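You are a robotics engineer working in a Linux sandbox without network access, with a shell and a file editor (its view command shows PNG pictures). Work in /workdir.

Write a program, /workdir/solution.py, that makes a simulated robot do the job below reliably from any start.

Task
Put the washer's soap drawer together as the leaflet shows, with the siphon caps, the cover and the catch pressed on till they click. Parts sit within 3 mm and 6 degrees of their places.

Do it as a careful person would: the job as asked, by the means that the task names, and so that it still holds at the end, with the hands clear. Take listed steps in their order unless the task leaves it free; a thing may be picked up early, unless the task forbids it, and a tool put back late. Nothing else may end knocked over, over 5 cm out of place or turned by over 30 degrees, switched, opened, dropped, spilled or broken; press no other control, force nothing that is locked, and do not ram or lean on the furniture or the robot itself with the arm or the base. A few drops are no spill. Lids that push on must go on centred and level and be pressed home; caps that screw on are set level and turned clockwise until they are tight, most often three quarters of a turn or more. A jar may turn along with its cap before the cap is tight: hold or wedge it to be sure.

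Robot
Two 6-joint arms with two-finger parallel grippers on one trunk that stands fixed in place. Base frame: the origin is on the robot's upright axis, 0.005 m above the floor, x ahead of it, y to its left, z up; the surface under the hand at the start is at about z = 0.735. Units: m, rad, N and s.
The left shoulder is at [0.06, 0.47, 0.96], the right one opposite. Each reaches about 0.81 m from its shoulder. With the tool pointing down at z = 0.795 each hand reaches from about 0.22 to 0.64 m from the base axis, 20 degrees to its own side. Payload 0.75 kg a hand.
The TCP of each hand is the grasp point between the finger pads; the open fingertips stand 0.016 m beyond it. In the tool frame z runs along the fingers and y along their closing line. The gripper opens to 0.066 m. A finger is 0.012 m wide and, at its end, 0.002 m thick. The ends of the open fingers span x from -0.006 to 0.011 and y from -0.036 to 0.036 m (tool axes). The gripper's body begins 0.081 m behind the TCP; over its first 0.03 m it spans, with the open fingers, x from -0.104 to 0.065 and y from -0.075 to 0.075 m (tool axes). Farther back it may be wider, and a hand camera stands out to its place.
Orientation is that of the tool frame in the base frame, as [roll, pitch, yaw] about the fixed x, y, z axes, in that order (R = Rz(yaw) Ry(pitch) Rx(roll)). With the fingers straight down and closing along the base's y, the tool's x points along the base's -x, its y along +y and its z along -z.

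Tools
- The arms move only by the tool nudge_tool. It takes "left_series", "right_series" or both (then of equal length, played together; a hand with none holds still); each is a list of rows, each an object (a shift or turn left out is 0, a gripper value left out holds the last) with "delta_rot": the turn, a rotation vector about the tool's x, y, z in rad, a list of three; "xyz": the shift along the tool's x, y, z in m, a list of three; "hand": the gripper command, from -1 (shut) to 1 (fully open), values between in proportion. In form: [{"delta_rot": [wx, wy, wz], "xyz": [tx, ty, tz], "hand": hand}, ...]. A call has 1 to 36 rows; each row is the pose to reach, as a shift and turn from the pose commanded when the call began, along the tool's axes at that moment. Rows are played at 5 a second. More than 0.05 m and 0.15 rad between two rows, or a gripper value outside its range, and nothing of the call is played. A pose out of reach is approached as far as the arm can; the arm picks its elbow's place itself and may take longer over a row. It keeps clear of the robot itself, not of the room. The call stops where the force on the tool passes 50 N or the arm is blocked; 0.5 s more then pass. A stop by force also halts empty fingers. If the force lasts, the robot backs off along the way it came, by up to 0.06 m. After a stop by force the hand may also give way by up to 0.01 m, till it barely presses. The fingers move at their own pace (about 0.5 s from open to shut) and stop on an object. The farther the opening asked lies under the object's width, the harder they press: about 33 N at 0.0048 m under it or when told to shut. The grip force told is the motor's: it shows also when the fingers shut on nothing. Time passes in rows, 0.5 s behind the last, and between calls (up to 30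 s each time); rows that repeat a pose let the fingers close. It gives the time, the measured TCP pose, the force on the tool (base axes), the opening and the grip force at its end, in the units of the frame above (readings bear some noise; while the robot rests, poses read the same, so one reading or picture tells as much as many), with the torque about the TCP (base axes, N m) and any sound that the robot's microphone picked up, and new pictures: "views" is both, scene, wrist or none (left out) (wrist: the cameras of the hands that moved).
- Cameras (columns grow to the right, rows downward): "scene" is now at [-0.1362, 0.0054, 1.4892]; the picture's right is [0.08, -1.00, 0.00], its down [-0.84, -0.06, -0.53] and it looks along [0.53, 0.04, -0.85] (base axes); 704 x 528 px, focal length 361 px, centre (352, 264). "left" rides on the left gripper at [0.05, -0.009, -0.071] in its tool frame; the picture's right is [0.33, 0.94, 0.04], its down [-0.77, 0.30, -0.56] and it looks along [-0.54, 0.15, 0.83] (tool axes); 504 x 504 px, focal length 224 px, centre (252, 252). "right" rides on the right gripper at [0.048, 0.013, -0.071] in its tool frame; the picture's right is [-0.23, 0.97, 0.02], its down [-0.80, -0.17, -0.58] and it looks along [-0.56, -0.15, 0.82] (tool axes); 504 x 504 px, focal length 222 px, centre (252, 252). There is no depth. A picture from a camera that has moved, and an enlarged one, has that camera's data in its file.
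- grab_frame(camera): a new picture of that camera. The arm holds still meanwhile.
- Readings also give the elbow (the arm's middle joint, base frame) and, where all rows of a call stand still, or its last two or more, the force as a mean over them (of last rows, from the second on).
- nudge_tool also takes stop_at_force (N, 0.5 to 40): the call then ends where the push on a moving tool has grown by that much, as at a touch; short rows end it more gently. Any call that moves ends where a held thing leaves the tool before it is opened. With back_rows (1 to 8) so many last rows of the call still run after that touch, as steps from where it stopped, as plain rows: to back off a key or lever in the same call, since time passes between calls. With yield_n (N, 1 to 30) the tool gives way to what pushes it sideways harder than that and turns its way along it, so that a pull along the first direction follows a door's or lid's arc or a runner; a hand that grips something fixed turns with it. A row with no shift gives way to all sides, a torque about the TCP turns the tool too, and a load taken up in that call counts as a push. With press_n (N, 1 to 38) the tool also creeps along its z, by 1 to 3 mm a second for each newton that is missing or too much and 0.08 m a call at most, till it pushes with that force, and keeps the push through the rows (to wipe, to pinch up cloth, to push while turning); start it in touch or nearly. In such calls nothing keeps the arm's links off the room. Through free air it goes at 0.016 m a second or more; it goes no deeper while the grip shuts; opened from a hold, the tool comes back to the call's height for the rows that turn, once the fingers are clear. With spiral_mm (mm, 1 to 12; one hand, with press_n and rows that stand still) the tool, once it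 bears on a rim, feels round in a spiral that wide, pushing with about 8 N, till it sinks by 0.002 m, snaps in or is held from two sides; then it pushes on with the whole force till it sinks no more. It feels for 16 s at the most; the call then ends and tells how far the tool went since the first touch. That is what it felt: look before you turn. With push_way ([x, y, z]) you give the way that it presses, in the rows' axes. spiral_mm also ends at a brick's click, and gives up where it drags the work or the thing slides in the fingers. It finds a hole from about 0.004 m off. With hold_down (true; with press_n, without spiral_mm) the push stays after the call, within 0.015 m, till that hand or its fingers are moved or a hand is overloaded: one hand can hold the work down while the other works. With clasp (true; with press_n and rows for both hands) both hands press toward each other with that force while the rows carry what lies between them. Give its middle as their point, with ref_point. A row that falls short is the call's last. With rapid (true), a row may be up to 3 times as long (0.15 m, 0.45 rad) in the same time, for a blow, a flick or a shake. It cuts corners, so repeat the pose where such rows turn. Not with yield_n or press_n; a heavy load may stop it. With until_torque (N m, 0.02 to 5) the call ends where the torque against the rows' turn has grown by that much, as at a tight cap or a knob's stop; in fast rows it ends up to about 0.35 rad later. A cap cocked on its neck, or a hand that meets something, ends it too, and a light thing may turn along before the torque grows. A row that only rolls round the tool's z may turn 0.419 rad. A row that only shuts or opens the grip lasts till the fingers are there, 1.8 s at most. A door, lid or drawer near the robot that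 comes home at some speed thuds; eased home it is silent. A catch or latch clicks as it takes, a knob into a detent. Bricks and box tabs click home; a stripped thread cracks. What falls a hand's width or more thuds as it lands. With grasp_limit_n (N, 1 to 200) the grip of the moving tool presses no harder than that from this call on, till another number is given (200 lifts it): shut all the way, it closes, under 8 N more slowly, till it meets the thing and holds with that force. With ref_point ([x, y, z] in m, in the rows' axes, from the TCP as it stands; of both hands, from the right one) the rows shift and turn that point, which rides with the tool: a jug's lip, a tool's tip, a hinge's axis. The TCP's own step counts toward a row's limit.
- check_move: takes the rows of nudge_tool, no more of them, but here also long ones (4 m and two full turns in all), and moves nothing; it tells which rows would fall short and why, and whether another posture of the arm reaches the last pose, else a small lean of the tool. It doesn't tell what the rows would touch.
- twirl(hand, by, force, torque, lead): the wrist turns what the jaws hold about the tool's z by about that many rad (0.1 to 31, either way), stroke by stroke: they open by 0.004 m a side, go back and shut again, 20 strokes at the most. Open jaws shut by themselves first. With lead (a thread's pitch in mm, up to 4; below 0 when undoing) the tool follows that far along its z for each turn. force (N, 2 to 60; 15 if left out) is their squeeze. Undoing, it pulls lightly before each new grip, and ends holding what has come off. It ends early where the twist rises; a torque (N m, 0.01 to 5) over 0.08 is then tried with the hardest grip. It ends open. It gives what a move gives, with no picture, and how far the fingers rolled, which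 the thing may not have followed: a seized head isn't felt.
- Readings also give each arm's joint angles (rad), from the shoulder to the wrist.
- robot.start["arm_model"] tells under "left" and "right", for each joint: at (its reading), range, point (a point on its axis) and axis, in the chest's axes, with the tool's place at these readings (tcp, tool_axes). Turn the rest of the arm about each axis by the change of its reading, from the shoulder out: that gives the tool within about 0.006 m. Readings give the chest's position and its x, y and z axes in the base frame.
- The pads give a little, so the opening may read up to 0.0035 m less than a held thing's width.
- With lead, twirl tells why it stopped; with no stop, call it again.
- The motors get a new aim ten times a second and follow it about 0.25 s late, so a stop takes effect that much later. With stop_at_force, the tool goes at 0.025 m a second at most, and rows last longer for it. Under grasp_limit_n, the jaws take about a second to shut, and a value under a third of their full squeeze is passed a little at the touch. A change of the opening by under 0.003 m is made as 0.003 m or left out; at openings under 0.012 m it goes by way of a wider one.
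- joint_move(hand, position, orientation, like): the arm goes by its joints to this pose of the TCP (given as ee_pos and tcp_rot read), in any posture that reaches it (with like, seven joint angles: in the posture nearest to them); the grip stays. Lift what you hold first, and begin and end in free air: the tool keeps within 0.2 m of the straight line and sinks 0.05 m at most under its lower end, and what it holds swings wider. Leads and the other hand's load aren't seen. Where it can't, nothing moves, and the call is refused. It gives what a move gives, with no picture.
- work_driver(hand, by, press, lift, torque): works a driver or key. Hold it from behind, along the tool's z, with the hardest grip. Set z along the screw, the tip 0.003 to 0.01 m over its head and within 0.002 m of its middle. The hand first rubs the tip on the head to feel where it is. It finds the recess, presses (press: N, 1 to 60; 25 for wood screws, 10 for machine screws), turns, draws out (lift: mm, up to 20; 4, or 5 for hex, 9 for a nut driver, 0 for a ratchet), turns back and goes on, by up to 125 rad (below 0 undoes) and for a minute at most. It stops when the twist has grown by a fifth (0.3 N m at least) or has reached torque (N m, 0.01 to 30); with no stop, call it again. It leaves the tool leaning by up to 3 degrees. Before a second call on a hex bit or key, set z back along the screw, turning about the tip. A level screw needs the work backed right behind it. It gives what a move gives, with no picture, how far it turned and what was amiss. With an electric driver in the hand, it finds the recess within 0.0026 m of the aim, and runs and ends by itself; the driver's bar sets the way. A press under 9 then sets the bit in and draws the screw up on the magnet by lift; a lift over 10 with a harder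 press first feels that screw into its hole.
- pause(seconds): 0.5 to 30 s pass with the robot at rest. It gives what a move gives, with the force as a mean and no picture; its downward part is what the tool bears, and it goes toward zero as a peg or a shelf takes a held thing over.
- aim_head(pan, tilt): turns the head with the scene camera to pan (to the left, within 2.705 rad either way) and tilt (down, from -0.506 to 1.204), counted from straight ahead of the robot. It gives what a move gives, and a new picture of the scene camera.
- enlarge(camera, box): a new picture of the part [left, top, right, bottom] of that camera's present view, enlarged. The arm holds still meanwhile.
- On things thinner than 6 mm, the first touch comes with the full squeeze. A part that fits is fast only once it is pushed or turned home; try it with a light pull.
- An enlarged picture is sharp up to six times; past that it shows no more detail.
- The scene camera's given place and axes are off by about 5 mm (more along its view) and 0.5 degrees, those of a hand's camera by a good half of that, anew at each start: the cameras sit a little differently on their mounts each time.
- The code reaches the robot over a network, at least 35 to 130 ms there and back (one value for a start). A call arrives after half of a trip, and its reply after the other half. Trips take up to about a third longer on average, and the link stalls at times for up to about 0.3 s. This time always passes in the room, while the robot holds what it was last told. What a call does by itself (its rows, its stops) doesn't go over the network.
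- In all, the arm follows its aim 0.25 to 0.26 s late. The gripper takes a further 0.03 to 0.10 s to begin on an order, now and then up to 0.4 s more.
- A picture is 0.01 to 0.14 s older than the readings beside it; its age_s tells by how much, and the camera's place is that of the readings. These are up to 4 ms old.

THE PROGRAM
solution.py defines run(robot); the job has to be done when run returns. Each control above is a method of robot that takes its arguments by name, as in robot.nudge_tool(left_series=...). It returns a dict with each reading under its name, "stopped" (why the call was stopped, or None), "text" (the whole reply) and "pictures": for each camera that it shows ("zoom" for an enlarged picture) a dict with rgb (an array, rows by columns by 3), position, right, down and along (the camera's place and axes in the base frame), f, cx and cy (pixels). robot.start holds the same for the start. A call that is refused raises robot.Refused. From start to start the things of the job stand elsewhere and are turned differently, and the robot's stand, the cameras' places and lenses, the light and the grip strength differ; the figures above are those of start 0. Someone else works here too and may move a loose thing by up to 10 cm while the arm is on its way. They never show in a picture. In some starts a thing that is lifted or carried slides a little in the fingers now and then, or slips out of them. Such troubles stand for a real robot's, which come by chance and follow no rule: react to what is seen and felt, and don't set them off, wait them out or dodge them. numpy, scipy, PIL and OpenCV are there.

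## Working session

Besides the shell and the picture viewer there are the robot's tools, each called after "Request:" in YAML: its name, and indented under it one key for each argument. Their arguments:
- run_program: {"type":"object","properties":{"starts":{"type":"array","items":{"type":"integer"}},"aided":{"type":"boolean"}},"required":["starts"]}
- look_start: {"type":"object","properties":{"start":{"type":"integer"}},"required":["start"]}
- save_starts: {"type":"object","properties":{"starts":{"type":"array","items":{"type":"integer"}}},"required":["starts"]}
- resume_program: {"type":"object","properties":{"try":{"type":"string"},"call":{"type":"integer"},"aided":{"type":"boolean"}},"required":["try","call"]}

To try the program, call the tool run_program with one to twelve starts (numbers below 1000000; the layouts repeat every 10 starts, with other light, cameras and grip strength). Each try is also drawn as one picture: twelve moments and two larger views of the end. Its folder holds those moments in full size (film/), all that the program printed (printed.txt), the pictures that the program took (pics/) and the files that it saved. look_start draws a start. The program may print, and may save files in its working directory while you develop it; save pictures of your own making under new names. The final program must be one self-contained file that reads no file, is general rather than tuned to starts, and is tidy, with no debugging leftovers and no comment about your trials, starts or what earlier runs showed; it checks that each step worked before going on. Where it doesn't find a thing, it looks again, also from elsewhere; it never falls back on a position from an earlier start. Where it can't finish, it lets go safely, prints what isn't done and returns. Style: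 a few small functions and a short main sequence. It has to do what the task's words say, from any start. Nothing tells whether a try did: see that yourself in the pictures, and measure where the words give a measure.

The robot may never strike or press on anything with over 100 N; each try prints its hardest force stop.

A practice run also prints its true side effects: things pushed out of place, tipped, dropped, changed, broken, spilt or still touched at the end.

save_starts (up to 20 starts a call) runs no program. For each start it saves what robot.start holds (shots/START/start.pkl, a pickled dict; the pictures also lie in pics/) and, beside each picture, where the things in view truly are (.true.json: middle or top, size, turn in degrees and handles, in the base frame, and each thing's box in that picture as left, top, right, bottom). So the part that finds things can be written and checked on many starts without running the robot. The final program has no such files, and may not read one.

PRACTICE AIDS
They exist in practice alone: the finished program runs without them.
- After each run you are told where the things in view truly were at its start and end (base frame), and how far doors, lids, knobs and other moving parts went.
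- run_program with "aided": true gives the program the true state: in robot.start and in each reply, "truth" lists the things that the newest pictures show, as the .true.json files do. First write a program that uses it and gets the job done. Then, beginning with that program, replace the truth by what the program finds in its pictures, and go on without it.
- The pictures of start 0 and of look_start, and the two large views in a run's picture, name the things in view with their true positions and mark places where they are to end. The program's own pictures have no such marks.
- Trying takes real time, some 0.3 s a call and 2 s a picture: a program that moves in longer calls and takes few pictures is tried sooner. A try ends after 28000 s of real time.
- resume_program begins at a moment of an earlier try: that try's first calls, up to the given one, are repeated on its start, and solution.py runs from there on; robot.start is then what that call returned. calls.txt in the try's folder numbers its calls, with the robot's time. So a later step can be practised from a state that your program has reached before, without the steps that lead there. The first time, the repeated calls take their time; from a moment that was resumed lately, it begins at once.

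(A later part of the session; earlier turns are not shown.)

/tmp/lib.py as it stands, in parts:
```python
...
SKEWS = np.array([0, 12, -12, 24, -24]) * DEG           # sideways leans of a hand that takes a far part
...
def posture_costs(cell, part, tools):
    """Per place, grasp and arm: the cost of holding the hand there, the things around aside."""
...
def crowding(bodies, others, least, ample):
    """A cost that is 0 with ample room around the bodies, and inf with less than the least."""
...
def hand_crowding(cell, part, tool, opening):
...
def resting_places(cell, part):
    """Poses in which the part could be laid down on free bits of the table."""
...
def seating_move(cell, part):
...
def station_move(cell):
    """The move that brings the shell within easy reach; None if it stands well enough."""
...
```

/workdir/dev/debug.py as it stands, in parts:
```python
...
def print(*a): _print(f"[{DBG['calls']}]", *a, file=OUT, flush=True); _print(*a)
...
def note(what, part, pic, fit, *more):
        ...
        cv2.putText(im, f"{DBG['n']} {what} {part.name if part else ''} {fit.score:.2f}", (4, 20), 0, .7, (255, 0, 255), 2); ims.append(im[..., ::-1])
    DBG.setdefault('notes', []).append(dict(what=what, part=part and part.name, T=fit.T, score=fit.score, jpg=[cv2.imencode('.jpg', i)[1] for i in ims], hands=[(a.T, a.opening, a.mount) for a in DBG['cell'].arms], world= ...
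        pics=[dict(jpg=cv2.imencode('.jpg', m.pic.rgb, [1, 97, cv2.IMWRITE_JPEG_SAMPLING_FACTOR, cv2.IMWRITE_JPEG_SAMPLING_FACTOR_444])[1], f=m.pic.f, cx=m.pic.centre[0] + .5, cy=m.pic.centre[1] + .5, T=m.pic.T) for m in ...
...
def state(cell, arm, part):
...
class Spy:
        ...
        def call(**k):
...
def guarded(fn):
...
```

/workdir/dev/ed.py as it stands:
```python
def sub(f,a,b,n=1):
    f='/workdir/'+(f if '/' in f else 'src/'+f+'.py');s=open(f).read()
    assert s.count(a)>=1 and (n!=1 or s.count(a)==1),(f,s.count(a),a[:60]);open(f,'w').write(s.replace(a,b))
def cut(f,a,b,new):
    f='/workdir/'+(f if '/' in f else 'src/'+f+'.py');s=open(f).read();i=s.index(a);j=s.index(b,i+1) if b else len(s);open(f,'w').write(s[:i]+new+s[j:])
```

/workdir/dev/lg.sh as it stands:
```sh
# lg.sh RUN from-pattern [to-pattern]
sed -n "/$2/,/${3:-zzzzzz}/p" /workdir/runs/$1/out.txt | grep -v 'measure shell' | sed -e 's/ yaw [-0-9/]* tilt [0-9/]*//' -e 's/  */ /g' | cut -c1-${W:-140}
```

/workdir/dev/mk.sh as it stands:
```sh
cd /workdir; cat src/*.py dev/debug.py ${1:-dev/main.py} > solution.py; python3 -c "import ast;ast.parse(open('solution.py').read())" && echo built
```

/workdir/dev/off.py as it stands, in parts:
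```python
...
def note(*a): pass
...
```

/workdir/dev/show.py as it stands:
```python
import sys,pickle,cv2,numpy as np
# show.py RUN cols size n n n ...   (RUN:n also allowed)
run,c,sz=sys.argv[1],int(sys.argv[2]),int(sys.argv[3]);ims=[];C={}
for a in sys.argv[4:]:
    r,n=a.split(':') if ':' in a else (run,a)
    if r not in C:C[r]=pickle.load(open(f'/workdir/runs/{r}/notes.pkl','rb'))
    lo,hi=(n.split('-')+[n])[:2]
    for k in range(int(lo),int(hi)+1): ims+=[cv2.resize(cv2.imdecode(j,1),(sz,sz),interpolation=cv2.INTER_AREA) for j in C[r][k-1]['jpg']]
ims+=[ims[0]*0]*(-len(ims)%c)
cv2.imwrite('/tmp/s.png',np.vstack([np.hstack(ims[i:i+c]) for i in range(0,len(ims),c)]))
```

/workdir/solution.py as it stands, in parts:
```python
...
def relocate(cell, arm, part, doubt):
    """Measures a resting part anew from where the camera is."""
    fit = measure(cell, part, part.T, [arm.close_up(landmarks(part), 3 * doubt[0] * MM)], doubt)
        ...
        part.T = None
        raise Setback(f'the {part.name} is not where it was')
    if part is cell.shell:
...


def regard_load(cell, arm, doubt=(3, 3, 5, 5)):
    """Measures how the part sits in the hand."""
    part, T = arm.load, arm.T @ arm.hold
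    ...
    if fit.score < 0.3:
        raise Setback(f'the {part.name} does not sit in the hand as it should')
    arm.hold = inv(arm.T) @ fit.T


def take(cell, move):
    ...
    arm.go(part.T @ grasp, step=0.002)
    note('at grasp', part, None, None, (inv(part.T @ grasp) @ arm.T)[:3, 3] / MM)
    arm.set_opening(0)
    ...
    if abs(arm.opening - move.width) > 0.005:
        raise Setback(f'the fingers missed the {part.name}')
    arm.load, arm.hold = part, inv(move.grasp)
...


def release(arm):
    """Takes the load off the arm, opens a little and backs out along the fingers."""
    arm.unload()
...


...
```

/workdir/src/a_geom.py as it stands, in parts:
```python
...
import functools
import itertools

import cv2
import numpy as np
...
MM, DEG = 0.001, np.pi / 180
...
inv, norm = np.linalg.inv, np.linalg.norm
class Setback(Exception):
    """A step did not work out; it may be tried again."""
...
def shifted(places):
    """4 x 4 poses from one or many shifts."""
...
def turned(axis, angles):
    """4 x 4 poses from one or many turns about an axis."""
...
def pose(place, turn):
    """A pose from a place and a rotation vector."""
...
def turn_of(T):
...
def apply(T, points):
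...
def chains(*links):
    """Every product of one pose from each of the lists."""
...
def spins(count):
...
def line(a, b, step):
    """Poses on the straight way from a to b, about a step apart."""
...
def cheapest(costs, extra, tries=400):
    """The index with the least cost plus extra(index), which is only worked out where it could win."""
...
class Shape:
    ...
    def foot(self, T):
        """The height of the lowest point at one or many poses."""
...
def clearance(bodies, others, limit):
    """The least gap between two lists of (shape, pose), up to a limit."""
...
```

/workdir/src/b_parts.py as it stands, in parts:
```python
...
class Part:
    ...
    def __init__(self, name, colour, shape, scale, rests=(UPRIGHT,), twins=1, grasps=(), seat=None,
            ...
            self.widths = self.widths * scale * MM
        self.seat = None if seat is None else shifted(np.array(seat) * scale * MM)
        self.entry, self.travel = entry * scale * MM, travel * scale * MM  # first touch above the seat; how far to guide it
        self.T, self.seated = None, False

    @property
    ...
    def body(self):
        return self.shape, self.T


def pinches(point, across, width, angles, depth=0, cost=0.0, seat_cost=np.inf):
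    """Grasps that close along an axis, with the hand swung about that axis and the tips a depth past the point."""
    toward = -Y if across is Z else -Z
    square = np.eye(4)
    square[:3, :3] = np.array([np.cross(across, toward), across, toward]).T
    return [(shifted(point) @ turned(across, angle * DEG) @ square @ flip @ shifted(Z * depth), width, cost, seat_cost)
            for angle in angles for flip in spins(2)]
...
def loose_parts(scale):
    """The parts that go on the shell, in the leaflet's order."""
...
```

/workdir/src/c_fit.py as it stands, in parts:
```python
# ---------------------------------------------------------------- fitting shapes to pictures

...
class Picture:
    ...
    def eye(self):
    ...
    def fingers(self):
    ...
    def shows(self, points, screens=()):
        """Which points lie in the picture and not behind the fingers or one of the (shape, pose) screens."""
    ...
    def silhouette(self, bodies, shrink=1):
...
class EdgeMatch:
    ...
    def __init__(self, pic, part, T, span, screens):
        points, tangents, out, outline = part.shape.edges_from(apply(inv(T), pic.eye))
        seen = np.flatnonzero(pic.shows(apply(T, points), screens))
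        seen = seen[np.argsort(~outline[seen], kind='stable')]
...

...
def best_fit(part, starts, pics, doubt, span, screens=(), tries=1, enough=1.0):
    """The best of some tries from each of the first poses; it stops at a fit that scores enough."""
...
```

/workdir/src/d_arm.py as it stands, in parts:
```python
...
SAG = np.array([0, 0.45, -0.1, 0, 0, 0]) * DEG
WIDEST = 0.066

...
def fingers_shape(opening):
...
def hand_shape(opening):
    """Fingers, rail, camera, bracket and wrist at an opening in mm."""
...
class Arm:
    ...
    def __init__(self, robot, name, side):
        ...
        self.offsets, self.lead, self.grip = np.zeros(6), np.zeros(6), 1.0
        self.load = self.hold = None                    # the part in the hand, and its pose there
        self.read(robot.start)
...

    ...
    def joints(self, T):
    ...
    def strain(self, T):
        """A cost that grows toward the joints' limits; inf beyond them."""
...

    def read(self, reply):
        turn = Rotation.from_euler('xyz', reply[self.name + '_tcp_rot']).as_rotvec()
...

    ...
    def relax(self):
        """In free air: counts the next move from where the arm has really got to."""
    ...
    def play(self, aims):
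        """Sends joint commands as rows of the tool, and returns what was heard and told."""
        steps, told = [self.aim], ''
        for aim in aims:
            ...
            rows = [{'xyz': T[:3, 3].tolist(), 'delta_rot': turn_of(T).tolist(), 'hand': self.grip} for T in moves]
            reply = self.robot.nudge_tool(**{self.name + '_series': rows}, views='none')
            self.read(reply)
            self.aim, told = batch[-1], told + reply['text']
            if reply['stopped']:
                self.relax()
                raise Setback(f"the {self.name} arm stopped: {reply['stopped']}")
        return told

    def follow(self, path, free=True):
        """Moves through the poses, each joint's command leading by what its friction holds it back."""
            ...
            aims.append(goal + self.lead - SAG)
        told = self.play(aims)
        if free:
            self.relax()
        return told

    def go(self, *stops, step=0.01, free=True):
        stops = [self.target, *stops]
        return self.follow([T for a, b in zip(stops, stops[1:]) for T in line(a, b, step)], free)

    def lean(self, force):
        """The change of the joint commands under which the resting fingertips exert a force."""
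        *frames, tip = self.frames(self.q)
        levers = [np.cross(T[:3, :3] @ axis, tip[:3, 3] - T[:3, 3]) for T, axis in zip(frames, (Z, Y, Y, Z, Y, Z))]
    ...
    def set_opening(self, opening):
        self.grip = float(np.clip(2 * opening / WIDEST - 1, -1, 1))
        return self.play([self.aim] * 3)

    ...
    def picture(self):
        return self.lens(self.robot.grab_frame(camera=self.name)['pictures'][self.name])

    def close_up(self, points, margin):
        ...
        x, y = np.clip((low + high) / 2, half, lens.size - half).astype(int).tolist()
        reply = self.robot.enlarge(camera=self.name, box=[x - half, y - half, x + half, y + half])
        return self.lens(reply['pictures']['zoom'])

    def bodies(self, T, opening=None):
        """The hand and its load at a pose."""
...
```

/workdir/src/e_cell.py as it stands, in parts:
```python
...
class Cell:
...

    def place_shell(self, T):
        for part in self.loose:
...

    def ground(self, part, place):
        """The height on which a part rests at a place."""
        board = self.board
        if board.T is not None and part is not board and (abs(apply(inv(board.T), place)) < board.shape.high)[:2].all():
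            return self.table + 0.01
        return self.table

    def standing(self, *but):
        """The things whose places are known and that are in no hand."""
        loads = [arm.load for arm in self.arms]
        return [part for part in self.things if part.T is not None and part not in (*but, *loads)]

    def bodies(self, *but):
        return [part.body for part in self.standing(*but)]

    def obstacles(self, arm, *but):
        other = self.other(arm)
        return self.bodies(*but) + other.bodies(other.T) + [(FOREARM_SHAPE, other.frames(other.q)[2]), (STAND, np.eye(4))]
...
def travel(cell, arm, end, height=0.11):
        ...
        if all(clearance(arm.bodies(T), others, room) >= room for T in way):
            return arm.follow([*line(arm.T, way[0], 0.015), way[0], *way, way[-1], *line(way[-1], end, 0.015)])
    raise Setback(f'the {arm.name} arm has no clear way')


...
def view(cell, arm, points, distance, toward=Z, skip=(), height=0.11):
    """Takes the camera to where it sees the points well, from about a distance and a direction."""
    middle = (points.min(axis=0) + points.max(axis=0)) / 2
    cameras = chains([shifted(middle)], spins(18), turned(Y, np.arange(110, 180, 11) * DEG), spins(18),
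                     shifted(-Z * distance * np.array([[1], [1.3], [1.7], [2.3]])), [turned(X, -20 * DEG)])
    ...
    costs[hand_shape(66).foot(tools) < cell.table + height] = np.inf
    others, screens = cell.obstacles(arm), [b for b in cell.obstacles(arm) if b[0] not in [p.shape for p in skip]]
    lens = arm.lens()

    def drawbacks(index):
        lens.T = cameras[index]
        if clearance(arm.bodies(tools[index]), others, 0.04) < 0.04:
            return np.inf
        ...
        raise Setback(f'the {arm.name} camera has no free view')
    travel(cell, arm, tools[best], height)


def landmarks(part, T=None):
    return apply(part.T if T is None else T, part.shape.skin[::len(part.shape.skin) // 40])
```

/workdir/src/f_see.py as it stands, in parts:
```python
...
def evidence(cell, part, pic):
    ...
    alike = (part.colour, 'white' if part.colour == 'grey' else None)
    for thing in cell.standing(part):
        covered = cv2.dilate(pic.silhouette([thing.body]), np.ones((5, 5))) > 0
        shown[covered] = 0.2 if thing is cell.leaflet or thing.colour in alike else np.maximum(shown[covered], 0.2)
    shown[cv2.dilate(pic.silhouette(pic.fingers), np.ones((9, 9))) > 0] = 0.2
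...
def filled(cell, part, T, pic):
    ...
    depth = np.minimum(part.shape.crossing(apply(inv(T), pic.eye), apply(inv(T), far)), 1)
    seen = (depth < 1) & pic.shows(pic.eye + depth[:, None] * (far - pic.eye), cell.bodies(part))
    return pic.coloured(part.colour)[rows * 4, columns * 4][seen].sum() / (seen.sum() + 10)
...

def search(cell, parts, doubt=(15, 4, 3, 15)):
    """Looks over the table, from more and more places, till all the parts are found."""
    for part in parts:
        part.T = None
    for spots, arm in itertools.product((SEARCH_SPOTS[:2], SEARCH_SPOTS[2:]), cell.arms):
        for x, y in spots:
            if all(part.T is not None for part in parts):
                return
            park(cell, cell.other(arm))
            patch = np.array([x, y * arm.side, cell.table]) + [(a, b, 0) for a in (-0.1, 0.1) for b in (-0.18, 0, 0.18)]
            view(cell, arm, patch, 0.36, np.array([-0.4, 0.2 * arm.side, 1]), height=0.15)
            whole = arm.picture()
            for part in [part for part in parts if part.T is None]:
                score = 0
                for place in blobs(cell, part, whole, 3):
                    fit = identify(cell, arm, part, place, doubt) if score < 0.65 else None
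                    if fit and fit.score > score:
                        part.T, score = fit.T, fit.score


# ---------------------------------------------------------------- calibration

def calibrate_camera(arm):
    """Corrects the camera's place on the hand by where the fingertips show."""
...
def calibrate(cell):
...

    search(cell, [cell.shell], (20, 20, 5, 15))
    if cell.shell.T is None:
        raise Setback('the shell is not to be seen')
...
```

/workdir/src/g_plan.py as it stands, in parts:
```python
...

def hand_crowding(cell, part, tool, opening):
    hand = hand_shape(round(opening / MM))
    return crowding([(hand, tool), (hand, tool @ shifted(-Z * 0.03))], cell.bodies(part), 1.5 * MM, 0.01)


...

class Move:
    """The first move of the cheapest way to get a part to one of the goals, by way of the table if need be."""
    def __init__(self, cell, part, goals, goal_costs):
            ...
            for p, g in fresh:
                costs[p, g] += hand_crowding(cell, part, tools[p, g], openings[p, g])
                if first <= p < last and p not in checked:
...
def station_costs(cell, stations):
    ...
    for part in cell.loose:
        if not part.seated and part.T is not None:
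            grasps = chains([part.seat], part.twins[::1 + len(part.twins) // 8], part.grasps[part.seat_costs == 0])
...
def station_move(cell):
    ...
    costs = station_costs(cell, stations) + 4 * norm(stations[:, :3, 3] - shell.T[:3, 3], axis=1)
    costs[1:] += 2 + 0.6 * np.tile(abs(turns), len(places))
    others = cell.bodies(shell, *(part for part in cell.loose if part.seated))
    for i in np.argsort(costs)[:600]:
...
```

```bash
cd /workdir && python3 - <<'E'
exec(open('dev/ed.py').read())
# --- parts: riders and last place
sub('b_parts',"        self.T, self.seated = None, False\n","""        self.T, self.last_seen, self.fitted = None, None, []
        self.seated = self.snapped = self.done = False
""")
sub('b_parts','''        return self.shape, self.T
''','''        return self.shape, self.T

    def fittings(self, T):
        """The bodies of the parts seated on this one, were it at a pose."""
        return [(part.shape, T @ part.seat) for part in self.fitted]

    def forget(self):
        self.T, self.last_seen = None, self.middle
''')
sub('c_fit',"pic.shows(apply(T, points), screens))","pic.shows(apply(T, points), [*screens, *part.fittings(T)]))")
# --- arm
sub('d_arm',"        self.load = self.hold = None ","        self.snapped = False                            # whether a snap was heard since this was last cleared\n        self.load = self.hold = None ")
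sub('d_arm',"    def read(self, reply):",'''    def call(self, control, **arguments):
        reply = getattr(self.robot, control)(**arguments)
        self.snapped |= bool(re.search('heard:.*(snap|click)', reply['text']))
        return reply

    def read(self, reply):''')
sub('a_geom',"import itertools\n","import itertools\nimport re\n")
sub('d_arm','rows of the tool, and returns what was heard and told."""\n        steps, told = [self.aim], \'\'','rows of the tool."""\n        steps = [self.aim]')
sub('d_arm',"self.robot.nudge_tool(**{","self.call('nudge_tool', **{")
sub('d_arm',"self.aim, told = batch[-1], told + reply['text']","self.aim = batch[-1]")
sub('d_arm',"""{reply['stopped']}")\n        return told\n""","""{reply['stopped']}")\n""")
sub('d_arm',"        told = self.play(aims)\n        if free:\n            self.relax()\n        return told\n","        self.play(aims)\n        if free:\n            self.relax()\n")
sub('d_arm',"        return self.follow([T for a, b in zip(stops, stops[1:]) for T in line(a, b, step)], free)\n",'''        self.follow([T for a, b in zip(stops, stops[1:]) for T in line(a, b, step)], free)

    def shift(self, by, free=True):
        self.go(shifted(by) @ self.target, step=0.005, free=free)
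''')
sub('d_arm',"        return self.play([self.aim] * 3)","        self.play([self.aim] * 3)")
sub('d_arm',"self.robot.grab_frame(camera=self.name)","self.call('grab_frame', camera=self.name)")
sub('d_arm',"self.robot.enlarge(camera","self.call('enlarge', camera")
cut('d_arm',"    def bodies(self",None,'''    def bodies(self, T):
        """The hand and its load at a pose."""
        load = [(self.load.shape, T @ self.hold), *self.load.fittings(T @ self.hold)] if self.load else []
        return [(hand_shape(round(self.opening / MM)), T), *load]


''')
sub('e_cell',"            return arm.follow([*line(arm.T, way[0], 0.015), way[0], *way, way[-1], *line(way[-1], end, 0.015)])\n","            arm.follow([*line(arm.T, way[0], 0.015), way[0], *way, way[-1], *line(way[-1], end, 0.015)])\n            return\n")
# --- cell
cut('e_cell',"    def place_shell","    def ground","")
cut('e_cell',"    def ground(","    def obstacles",'''    def ground(self, part, place):
        """The height on which a part rests at a place."""
        for base, floor in ((self.board, 0.01), (self.shell, 0.003)):
            if base in self.standing(part) and (abs(apply(inv(base.T), place)) < base.shape.high)[:2].all():
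                return self.table + floor
        return self.table

    def standing(self, *but):
        """The things that rest by themselves and whose places are known."""
        loads = [arm.load for arm in self.arms]
        return [part for part in self.things if part.T is not None and part not in (*but, *loads, *self.shell.fitted)]

    def bodies(self, *but):
        bodies = [body for part in self.standing(*but) for body in (part.body, *part.fittings(part.T))]
        return [(shape, T) for shape, T in bodies if shape not in [part.shape for part in but]]

''')
sub('e_cell',"others, screens = cell.obstacles(arm), [b for b in cell.obstacles(arm) if b[0] not in [p.shape for p in skip]]","others, screens = cell.obstacles(arm), cell.obstacles(arm, *skip)")
# --- seeing
sub('f_see',"""    for thing in cell.standing(part):
        covered = cv2.dilate(pic.silhouette([thing.body]), np.ones((5, 5))) > 0
""","""    placed = [(thing, base.T @ T) for base in cell.standing(part)
              for thing, T in [(base, np.eye(4)), *((fitted, fitted.seat) for fitted in base.fitted)]]
    for thing, T in placed:
        covered = cv2.dilate(pic.silhouette([(thing.shape, T)]), np.ones((5, 5))) > 0
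""")
sub('f_see',"(far - pic.eye), cell.bodies(part))","(far - pic.eye), cell.bodies(part) + part.fittings(T))")
cut('f_see',"def search(cell","# ------",'''def search(cell, parts, doubt=(15, 4, 3, 15)):
    """Looks for those parts whose places are not known: where they were last seen, then all over the table."""
    spots = [(arm, part.last_seen[:2], 0.1, 0.26) for part in parts if part.T is None and part.last_seen is not None
             for arm in sorted(cell.arms, key=lambda arm: -arm.side * part.last_seen[1]) if arm.side * part.last_seen[1] > -0.2]
    spots += [(arm, (x, y * arm.side), 0.18, 0.36) for group in (SEARCH_SPOTS[:2], SEARCH_SPOTS[2:])
              for arm in cell.arms for x, y in group]
    for arm, spot, width, distance in spots:
        missing = [part for part in parts if part.T is None]
        if not missing:
            return
        park(cell, cell.other(arm))
        patch = np.array([*spot, cell.table]) + [(a, b, 0) for a in (-0.1, 0.1) for b in (-width, 0, width)]
        view(cell, arm, patch, distance, np.array([-0.4, 0.2 * arm.side, 1]), height=0.15)
        whole = arm.picture()
        for part in missing:
            score = 0
            for place in blobs(cell, part, whole, 3):
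                fit = identify(cell, arm, part, place, doubt) if score < 0.65 else None
                if fit and fit.score > score:
                    part.T, score = fit.T, fit.score


''')
sub('e_cell',"    middle = (points.min(axis=0) + points.max(axis=0)) / 2\n    cameras","    middle = (points.min(axis=0) + points.max(axis=0)) / 2\n    cameras")
sub('e_cell',"    travel(cell, arm, tools[best], height)\n","    travel(cell, arm, tools[best], height)\n    if arm.grip < 1:\n        arm.set_opening(WIDEST)\n")
sub('e_cell',"    lens = arm.lens()\n\n    def drawbacks","    lens = arm.lens()\n    lens.riders = [(fingers_shape(66), inv(arm.mount))]\n\n    def drawbacks")
sub('e_cell',"if clearance(arm.bodies(tools[index]), others, 0.04) < 0.04:","if clearance([(hand_shape(66), tools[index])], others, 0.04) < 0.04:")
# --- planning
sub('g_plan',"""def hand_crowding(cell, part, tool, opening):
    hand = hand_shape(round(opening / MM))
    return crowding([(hand, tool), (hand, tool @ shifted(-Z * 0.03))], cell.bodies(part), 1.5 * MM, 0.01)
""","""def hand_crowding(tool, opening, others):
    hand = hand_shape(round(opening / MM))
    return crowding([(hand, tool), (hand, tool @ shifted(-Z * 0.03))], others, 1.5 * MM, 0.01)
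""")
sub('g_plan',"hand_crowding(cell, part, tools[p, g], openings[p, g])","hand_crowding(tools[p, g], openings[p, g], cell.bodies(part) + part.fittings(places[p]))")
sub('g_plan',"if not part.seated and part.T is not None:","if part in cell.standing():")
sub('g_plan',"costs[1:] += 2 + 0.6","costs[1:] += (12 if shell.fitted else 2) + 0.6")
sub('g_plan',"cell.bodies(shell, *(part for part in cell.loose if part.seated))","cell.bodies(shell)")
sub('g_plan',"class Move:",'''def laying_place(cell, arm):
    """A pose in which the hand can lay down its load as it holds it now."""
    places = chains(resting_places(cell, arm.load), arm.load.twins)
    tools = places @ inv(arm.hold)
    costs = np.maximum(arm.strain(tools), arm.strain(shifted(Z * 0.06) @ tools)) + abs(arm.joints(tools) - arm.q).sum(axis=1)
    costs[hand_shape(round(arm.opening / MM) + 11).foot(tools) < cell.table] = np.inf
    best, _ = cheapest(costs, lambda index: crowding(arm.bodies(tools[index]), cell.bodies(), 0.008, 0.025))
    if best is None:
        raise Setback(f'there is no room to lay down the {arm.load.name}')
    return places[best]


class Move:''')
sub('b_parts',"        self.seated = self.snapped = self.done = False\n","        self.snapped = self.done = False\n")
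E
cat > src/h_handle.py <<'E'
# ---------------------------------------------------------------- taking and putting down

def measure(cell, part, T, pics, doubt):
    """The part's fit near a pose; it is sought farther off where it does not fit well there."""
    screens = cell.bodies(part) + [body for arm in cell.arms for body in arm.bodies(arm.T)[1:] if arm.load is not part]
    fit = best_fit(part, [T], pics, doubt, max(doubt[:2]) * 1.5 * MM, screens, 10, 0.65)
    if fit.score < 0.5:
        far = best_fit(part, [T], pics, np.add(doubt, (6, 6, 10, 10)), 0.01, screens, 30, 0.6)
        far = best_fit(part, [far.T], pics, (2, 2, 3, 3), 0.003, screens, 6, 0.7)
        fit = far if far.score > max(fit.score + 0.12, 0.45) else fit
    note('measure', part, None, fit, 'moved', (apply(fit.T, part.shape.middle) - apply(T, part.shape.middle)) / MM, turn_of(fit.T @ inv(T)) / DEG)
    return fit


def relocate(cell, arm, part, doubt):
    """Measures a resting part anew from where the camera is."""
    fit = measure(cell, part, part.T, [arm.close_up(landmarks(part), 3 * doubt[0] * MM)], doubt)
    if fit.score < 0.4:
        part.forget()
        raise Setback(f'the {part.name} is not where it was')
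    part.T = fit.T


def regard_load(cell, arm, pic=None):
    """Measures how the part sits in the hand."""
    part, T = arm.load, arm.T @ arm.hold
    fit = measure(cell, part, T, [pic or arm.close_up(landmarks(part, T), 0.012)], (2, 2, 3, 3))
    if fit.score < 0.22 or arm.opening < EMPTY:
        raise Setback(f'the {part.name} does not sit in the hand as it should')
    part.T, arm.hold = fit.T, inv(arm.T) @ fit.T


def take(cell, move):
    def tool(back):
        return part.T @ move.twin @ move.grasp @ turned(X, move.skew) @ shifted(-Z * back)

    part, arm = move.part, move.arm
    park(cell, cell.other(arm))
    arm.set_opening(move.opening + 0.014)
    travel(cell, arm, tool(0.06))
    relocate(cell, arm, part, (6, 4, 3, 6))
    arm.go(tool(0.028))
    relocate(cell, arm, part, (2, 2, 2, 2))
    arm.set_opening(move.opening)
    arm.go(tool(0.018))
    for back in (0.006, 0):
        arm.shift((tool(back) - arm.T)[:3, 3])
        if norm((tool(back) - arm.T)[:3, 3]) > 0.0055:
            raise Setback(f'the fingers do not get around the {part.name}')
    note('at grasp', part, None, None, (inv(tool(0)) @ arm.T)[:3, 3] / MM)
    arm.set_opening(0)
    note('closed', part, None, None, arm.opening / MM, move.width / MM)
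    if abs(arm.opening - move.width) > 0.005 or arm.opening < EMPTY:
        raise Setback(f'the fingers missed the {part.name}')
    arm.load, arm.hold = part, inv(move.grasp)
    arm.shift(Z * 0.025)
    regard_load(cell, arm)


def release(arm):
    """Takes the load off the arm, opens a little and backs out along the fingers."""
    arm.unload()
    if arm.load:
        arm.load.T = arm.T @ arm.hold
    arm.load = None
    arm.set_opening(arm.opening + 0.011)
    arm.shift(-0.035 * arm.T[:3, 2])


def put_down(cell, arm, place):
    travel(cell, arm, shifted(Z * 0.025) @ place @ inv(arm.hold), 0.025)
    regard_load(cell, arm)
    arm.go(shifted(Z * 0.012) @ place @ inv(arm.hold), step=0.005)
    for level in (0.005, -0.003):
        arm.shift(place[:3, 3] + Z * level - (arm.T @ arm.hold)[:3, 3], free=level > 0)
    note('down', None, None, None, (arm.T @ arm.hold - place)[:3, 3] / MM)
    release(arm)


def recover(cell):
    """After a setback: lays down what a hand still holds, and backs out of the work."""
    for arm in cell.arms:
        if arm.load:
            arm.shift(Z * 0.02)
            arm.load.T = arm.T @ arm.hold
        if arm.load and arm.opening < EMPTY:
            arm.load.forget()
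            arm.load = None
        elif arm.load:
            put_down(cell, arm, laying_place(cell, arm))
        elif arm.grip == -1 and arm.opening >= EMPTY:
            release(arm)
        elif arm.T[2, 3] < cell.table + 0.1:
            arm.shift(-0.03 * arm.T[:3, 2])


E
cat > src/i_seat.py <<'E'
# ---------------------------------------------------------------- seating the parts

PECKS = np.array([(0, 0, 0), (0, 0, 0), (0, 1, 0), (0, -1, 0), (1, 0, 0), (-1, 0, 0)]) * MM


def sight(cell, arm, part):
    """Measures the shell and the part from one place, so that the arm's errors cancel."""
    shell = cell.shell
    pics = [arm.close_up(landmarks(part, arm.T @ arm.hold if arm.load else shell.T @ part.seat), 0.02),
            arm.close_up(landmarks(shell), 0.01)]
    fit = measure(cell, shell, shell.T, pics, (5, 4, 1.5, 3))
    if fit.score < 0.4:
        shell.forget()
        raise Setback('the shell is not where it was')
    shell.T = fit.T
    if arm.load:
        regard_load(cell, arm, pics[0])
    else:
        fit = measure(cell, part, shell.T @ part.seat, pics[:1], (1, 5, 2, 2))
        part.T = fit.T if fit.score > 0.3 else None
    note('sight', part, None, None, *(state(cell, arm, part) if part.T is not None else []))


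def misplacement(cell, part, T):
    """How far a pose of the part is from its seat: the shift in the shell's axes, and the angle."""
    T = inv(cell.shell.T @ part.seat) @ T
    tilt = np.arccos(min(T[2, 2], 1))
    return T[:3, 3], tilt if len(part.twins) > 2 else norm(turn_of(T @ part.twins), axis=1).min()


def steer(cell, arm, offset, free=True):
    """Shifts the load toward an offset from its seat; returns how far it stays above that."""
    arm.shift(apply(cell.shell.T @ arm.load.seat, offset) - (arm.target @ arm.hold)[:3, 3], free)
    note('steer', None, None, None, offset / MM, *state(cell, arm, arm.load)[:2])
    return misplacement(cell, arm.load, arm.T @ arm.hold)[0][2] - offset[2]


def insert(cell, arm, goal):
    """Pecks at the opening, a little to one side after another, till the load slides in; then lets go."""
    def hovering(gap):
        return cell.shell.T @ shifted(Z * (part.entry + gap)) @ part.seat @ twin @ inv(arm.hold)

    part = arm.load
    twin = min(part.twins, key=lambda turn: norm(turn_of(inv(goal) @ cell.shell.T @ turn)))
    travel(cell, arm, hovering(0.03), 0.03)
    for aside in PECKS:
        sight(cell, arm, part)
        arm.go(hovering(0.015))
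        sight(cell, arm, part)
        arm.snapped = False
        for gap in (0.008, 0.003):
            steer(cell, arm, aside + Z * (part.entry + gap))
        for level in np.linspace(part.entry - 0.006, -0.003, 2 + int(part.entry / 0.009)):
            if steer(cell, arm, aside + Z * level, free=False) > 0.005:
                break
        sight(cell, arm, part)
        if arm.snapped or misplacement(cell, part, part.T)[0][2] < part.entry - part.travel:
            cell.shell.fitted.append(part)
            release(arm)
            part.snapped = arm.snapped
            return
        steer(cell, arm, Z * (part.entry + 0.03))
    raise Setback(f'the {part.name} does not go in')


def hover_over(cell, part):
    """Brings the hand that is best placed upright over a part on the shell, and looks at the part."""
    top = apply(cell.shell.T @ part.seat, part.top)
    tools = chains([shifted(top)], spins(12), turned(Y, np.array([180, 170]) * DEG), spins(24))
    costs = np.concatenate([np.maximum(arm.strain(tools), arm.strain(shifted(Z * 0.04) @ tools)) + 60 * (1 + tools[:, 2, 2])
                            + 0.2 * abs(arm.joints(tools) - arm.q).sum(axis=1) for arm in cell.arms])
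    best, _ = cheapest(costs, lambda index: hand_crowding(tools[index % len(tools)], 0, cell.bodies(part)))
    if best is None:
        raise Setback(f'no hand gets on top of the {part.name}')
    arm = cell.arms[best // len(tools)]
    park(cell, cell.other(arm))
    arm.set_opening(0.04)
    travel(cell, arm, shifted(Z * 0.04) @ tools[best % len(tools)], 0.05)
    return arm


def press(cell, arm, part):
    """Pushes on the part's top with shut fingers, harder and harder, till it snaps."""
    top = apply(part.T, part.top)
    arm.set_opening(0)
    arm.snapped = False
    for gap in (0.015, 0.006, 0):
        arm.shift(top + Z * gap - arm.T[:3, 3], free=gap > 0)
    touching = arm.aim
    way = -Z + 0.8 * (cell.shell.middle - top) * [1, 1, 0]  # a little inward, so that the shell cannot tip
    for force in range(6, 49 if part.clicks else 15, 4):
        arm.play([touching + arm.lean(way * force)] * 2)
        note('press', None, None, None, force, (arm.T[:3, 3] - top) / MM, arm.force)
        if arm.snapped or norm(arm.force) > (25 if part.snapped else 39):
            break
    arm.play(np.linspace(arm.aim, touching, 4))
    part.snapped |= arm.snapped
    arm.shift(Z * 0.035)
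    arm.set_opening(0.04)


def finish(cell, part):
    """Presses a part home where it needs that, and checks that it sits in its place."""
    def in_place():
        sight(cell, arm, part)
        shift, angle = misplacement(cell, part, part.T) if part.T is not None else (np.ones(3), 1)
        if norm(shift[:2]) > 0.005 or angle > 12 * DEG:
            raise Setback(f'the {part.name} is not on its seat')
        return norm(shift) < 0.0025 and angle < 5 * DEG

    arm = hover_over(cell, part)
    if not in_place() or part.clicks:
        press(cell, arm, part)
        if not in_place() or part.clicks and not part.snapped:
            raise Setback(f'the {part.name} has not gone home')
    part.done = True


E
cat > src/j_main.py <<'E'
# ---------------------------------------------------------------- the job

def advance(cell, part):
    """Takes the next step toward having the part in its place."""
    if not cell.calibrated:
        calibrate(cell)
        find_leaflet(cell)
        search(cell, [thing for thing in cell.things if thing is not cell.leaflet])
    needed = [cell.shell] if part in cell.shell.fitted else [cell.shell, part]
    search(cell, needed)
    for thing in needed:
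        if thing.T is None:
            raise Setback(f'the {thing.name} is not to be seen')
    if part in cell.shell.fitted:
        return finish(cell, part)
    move = station_move(cell) or seating_move(cell, part)
    take(cell, move)
    return (insert if move.final and move.part is part else put_down)(cell, move.arm, move.place)


def install(cell, part, troubles):
    """Works on a part till it is done or the patience is used up."""
    shaken = False
    for _ in range(14):
        try:
            if shaken:
                recover(cell)
            shaken = False
            advance(cell, part)
        except troubles as trouble:
            print(f'Setback: {trouble}.')
            shaken = True
        if part.done:
            return True
    return False


def run(robot):
    cell, troubles = Cell(robot), (Setback, robot.Refused)
    all(install(cell, step, troubles) for step in range(len(cell.loose)))
    for tidy in (recover, *(functools.partial(park, arm=arm) for arm in cell.arms)):
        try:
            tidy(cell)
        except troubles as trouble:
            print(f'Setback: {trouble}.')
    left = [part.name for part in cell.loose if not part.done]
    print(f"Not done: {', '.join(left)}." if left else 'The soap drawer is assembled.')
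E
python3 - <<'E'
exec(open('/workdir/dev/ed.py').read())
cut('j_main',"def advance(","    needed =",'''def prepare(cell):
    """Calibrates the arms and finds the things on the table."""
    calibrate(cell)
    find_leaflet(cell)
    search(cell, [thing for thing in cell.things if thing is not cell.leaflet])
    return True


def advance(cell, part):
    """Takes the next step toward having the part in its place; tells whether it is there."""
''')
cut('j_main',"    if part in cell.shell.fitted:\n        return finish",None,'''    if part in cell.shell.fitted:
        finish(cell, part)
    else:
        move = station_move(cell) or seating_move(cell, part)
        take(cell, move)
        (insert if move.final and move.part is part else put_down)(cell, move.arm, move.place)
    return part.done


def withdraw(cell):
    recover(cell)
    for arm in cell.arms:
        park(cell, arm)
    return True


def persist(cell, tries, step, *arguments):
    """Repeats a step till it tells that it is through, recovering from setbacks in between."""
    shaken = False
    for _ in range(tries):
        try:
            if shaken:
                recover(cell)
            shaken = False
            if step(cell, *arguments):
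                return True
        except Setback as setback:
            print(f'Setback: {setback}.')
            shaken = True
    return False


def run(robot):
    cell = Cell(robot)
    if persist(cell, 3, prepare):
        all(persist(cell, 14, advance, part) for part in cell.loose)
    persist(cell, 3, withdraw)
    left = [part.name for part in cell.loose if not part.done]
    print(f"Not done: {', '.join(left)}." if left else 'The soap drawer is assembled.')
''')
sub('d_arm',"        reply = getattr(self.robot, control)(**arguments)\n","""        try:
            reply = getattr(self.robot, control)(**arguments)
        except self.robot.Refused as refusal:
            raise Setback(f'the robot refused: {refusal}') from refusal
""")
sub('d_arm',"WIDEST = 0.066","WIDEST, EMPTY = 0.066, 0.001                            # openings: the widest, and that of fingers shut on nothing")
sub('b_parts',"        self.seat = None if","        self.top = shape.high * Z + np.mean([g[0][:3, 3] for g in grasps[:1]] or [0 * Z], axis=0) * 0\n        self.seat = None if")
cut('b_parts',"        self.top = ","        self.seat = None if","        self.top = shape.skin[shape.skin[:, 2] > shape.high[2] - MM].mean(axis=0) * [1, 1, 0] + shape.high * Z\n")
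sub('f_see',"    search(cell, [cell.shell], (20, 20, 5, 15))\n","    cell.size_parts(1.0)\n    search(cell, [cell.shell], (20, 20, 5, 15))\n")
open('/workdir/dev/main.py','w').write("run = guarded(run)\n")
E
sh dev/mk.sh; cd /workdir; python3 - <<'E'
exec(open('dev/off.py').read())
for p in loose_parts(1): print(p.name,p.top*1000)
E
```

```text
built
rear cap [-0.  0. 46.]
front cap [-0.  0. 46.]
cover [ 0. -0. 26.]
comb [-0.  0. 72.]
gate [-0.  0. 72.]
catch [-0. -0. 28.]
front [-0. -9. 82.]
```

Request:
run_program:
  starts: [0]
  aided: true

```text
start 0: the program ran to its end; ended at 583 s after 327 calls; force stops 0; side effects: none; picture: runs/020_start0/film.png
truly, at the start (base frame, m): soap drawer shell middle [0.507, 0.119, 0.765], turned 96.0 degrees; liquid gate middle [0.471, -0.077, 0.779], turned 112.0 degrees; powder comb middle [0.505, -0.063, 0.779], turned 121.0 degrees; drawer front middle [0.575, 0.392, 0.774], turned -178.0 degrees; siphon cap middle [0.614, -0.292, 0.746], turned -49.0 degrees; siphon cap middle [0.71, -0.248, 0.746], turned -24.0 degrees; softener cover middle [0.507, 0.27, 0.748], turned -92.0 degrees; drawer catch middle [0.611, -0.035, 0.741], turned 48.0 degrees; slotted board middle [0.511, -0.102, 0.748], turned -68.0 degrees
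truly, at the end (base frame, m): soap drawer shell middle [0.326, -0.002, 0.765], turned 155.0 degrees; liquid gate middle [0.335, -0.059, 0.773], turned -25.0 degrees; powder comb middle [0.369, 0.011, 0.773], turned 155.0 degrees; drawer front middle [0.575, 0.392, 0.774], turned -178.0 degrees; softener cover middle [0.293, 0.015, 0.798], turned 155.0 degrees; drawer catch middle [0.611, -0.035, 0.741], turned 48.0 degrees
Setback: no grasp gets the catch to its place.
Setback: no grasp gets the catch to its place.
Setback: no grasp gets the catch to its place.
Setback: no grasp gets the catch to its place.
Setback: no grasp gets the catch to its place.
Setback: no grasp gets the catch to its place.
Setback: no grasp gets the catch to its place.
Setback: no grasp gets the catch to its place.
Setback: no grasp gets the catch to its place.
Setback: no grasp gets the catch to its place.
Setback: no grasp gets the catch to its place.
Setback: no grasp gets the catch to its place.
Setback: no grasp gets the catch to its place.
Setback: no grasp gets the catch to its place.
Not done: catch, front.
```

```bash
cd /workdir && sh dev/lg.sh 020_start0 'plan catch' | sed 's/ moved.*//'; tail -n 3 runs/020_start0/out.txt
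```

```text
[326] Setback: no grasp gets the catch to its place.
[327] Not done: catch, front.
[327] end real 403 cpu 46 clock 582.8
```

```bash
cd /workdir && grep -n 'catch\|board\|Setback' runs/020_start0/out.txt | head -8 | cut -c1-150; cat >> dev/off.py <<'E'
class FakeRobot:
    def __init__(s,n): s.start=pickle.load(open(f'/workdir/shots/{n}/start.pkl','rb'))
def world(run,n,fitted=()):
    d,pics=load(run,n); cell=Cell(FakeRobot(0)); cell.size_parts(d['scale']); cell.table=d['table']
    for p in cell.things: p.T=d['world'].get(p.name)
    cell.shell.fitted=[p for p in cell.loose if p.name in d.get('fitted',fitted)]
    for a,(T,o,m) in zip(cell.arms,d['hands']): a.reading=a.joints(T); a.opening=o; a.mount=m; a.relax()
    return cell,{p.name:p for p in cell.things},d,pics
E
sed -i "s/scale=DBG\['cell'\]/fitted=[p.name for p in DBG['cell'].shell.fitted], scale=DBG['cell']/" dev/debug.py
python3 - <<'E'
exec(open('dev/off.py').read())
cell,P,d,pics=world('020',0,['rear cap','front cap','cover','comb','gate'])
c=P['catch']; print(c.T, c.shape.foot(c.T)-cell.table, cell.table)
starts=c.T@c.twins; starts=shifted(Z*max(0,cell.table-c.shape.foot(c.T)))@starts
for skew in SKEWS:
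    tools=starts[:,None]@c.grasps@turned(X,skew); C=posture_costs(cell,c,tools)
    for i in np.argsort(C.ravel())[:6]:
        p,g,a=np.unravel_index(i,C.shape)
        if np.isfinite(C[p,g,a]):
            h=hand_shape(round(c.widths[g]/MM+9+30*abs(skew)))
            print(round(skew/DEG),g,a,round(c.widths[g]/MM),C[p,g,a].round(1),[(t.name,round(clearance([(h,tools[p,g])],[t.body],.01)/MM,1)) for t in cell.standing(c) if clearance([(h,tools[p,g])],[t.body],.01)<.01])
E
N=$(grep 'identify catch' runs/020_start0/out.txt | head -1 | grep -o '#[0-9]*' | tr -d '#'); rm -f /tmp/s.png; python3 dev/show.py 020_start0 3 400 $N 019_start0:105 019_start0:106
```

```text
22:[49] #21 identify board 0.75/363 err[4 3 0] yaw -67/-68 tilt 0/0 0.715
33:[63] #32 identify catch 0.71/161 err[3 3 0] yaw 51/48 tilt 96/90 0.927
206:[326] Setback: no grasp gets the catch to its place.
208:[326] Setback: no grasp gets the catch to its place.
210:[326] Setback: no grasp gets the catch to its place.
212:[326] Setback: no grasp gets the catch to its place.
214:[326] Setback: no grasp gets the catch to its place.
216:[326] Setback: no grasp gets the catch to its place.
[[ 0.63  0.06  0.78  0.6 ]
 [ 0.78 -0.08 -0.62 -0.02]
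 [ 0.03  0.99 -0.1   0.74]
 [ 0.    0.    0.    1.  ]] -0.0010694434290478005 0.7346004352288815
0 102 0 27 4.7 [('board', np.float64(-8.7))]
0 126 0 27 4.7 [('board', np.float64(-8.7))]
0 103 0 27 4.7 [('board', np.float64(-0.5))]
0 127 0 27 4.7 [('board', np.float64(-0.5))]
```

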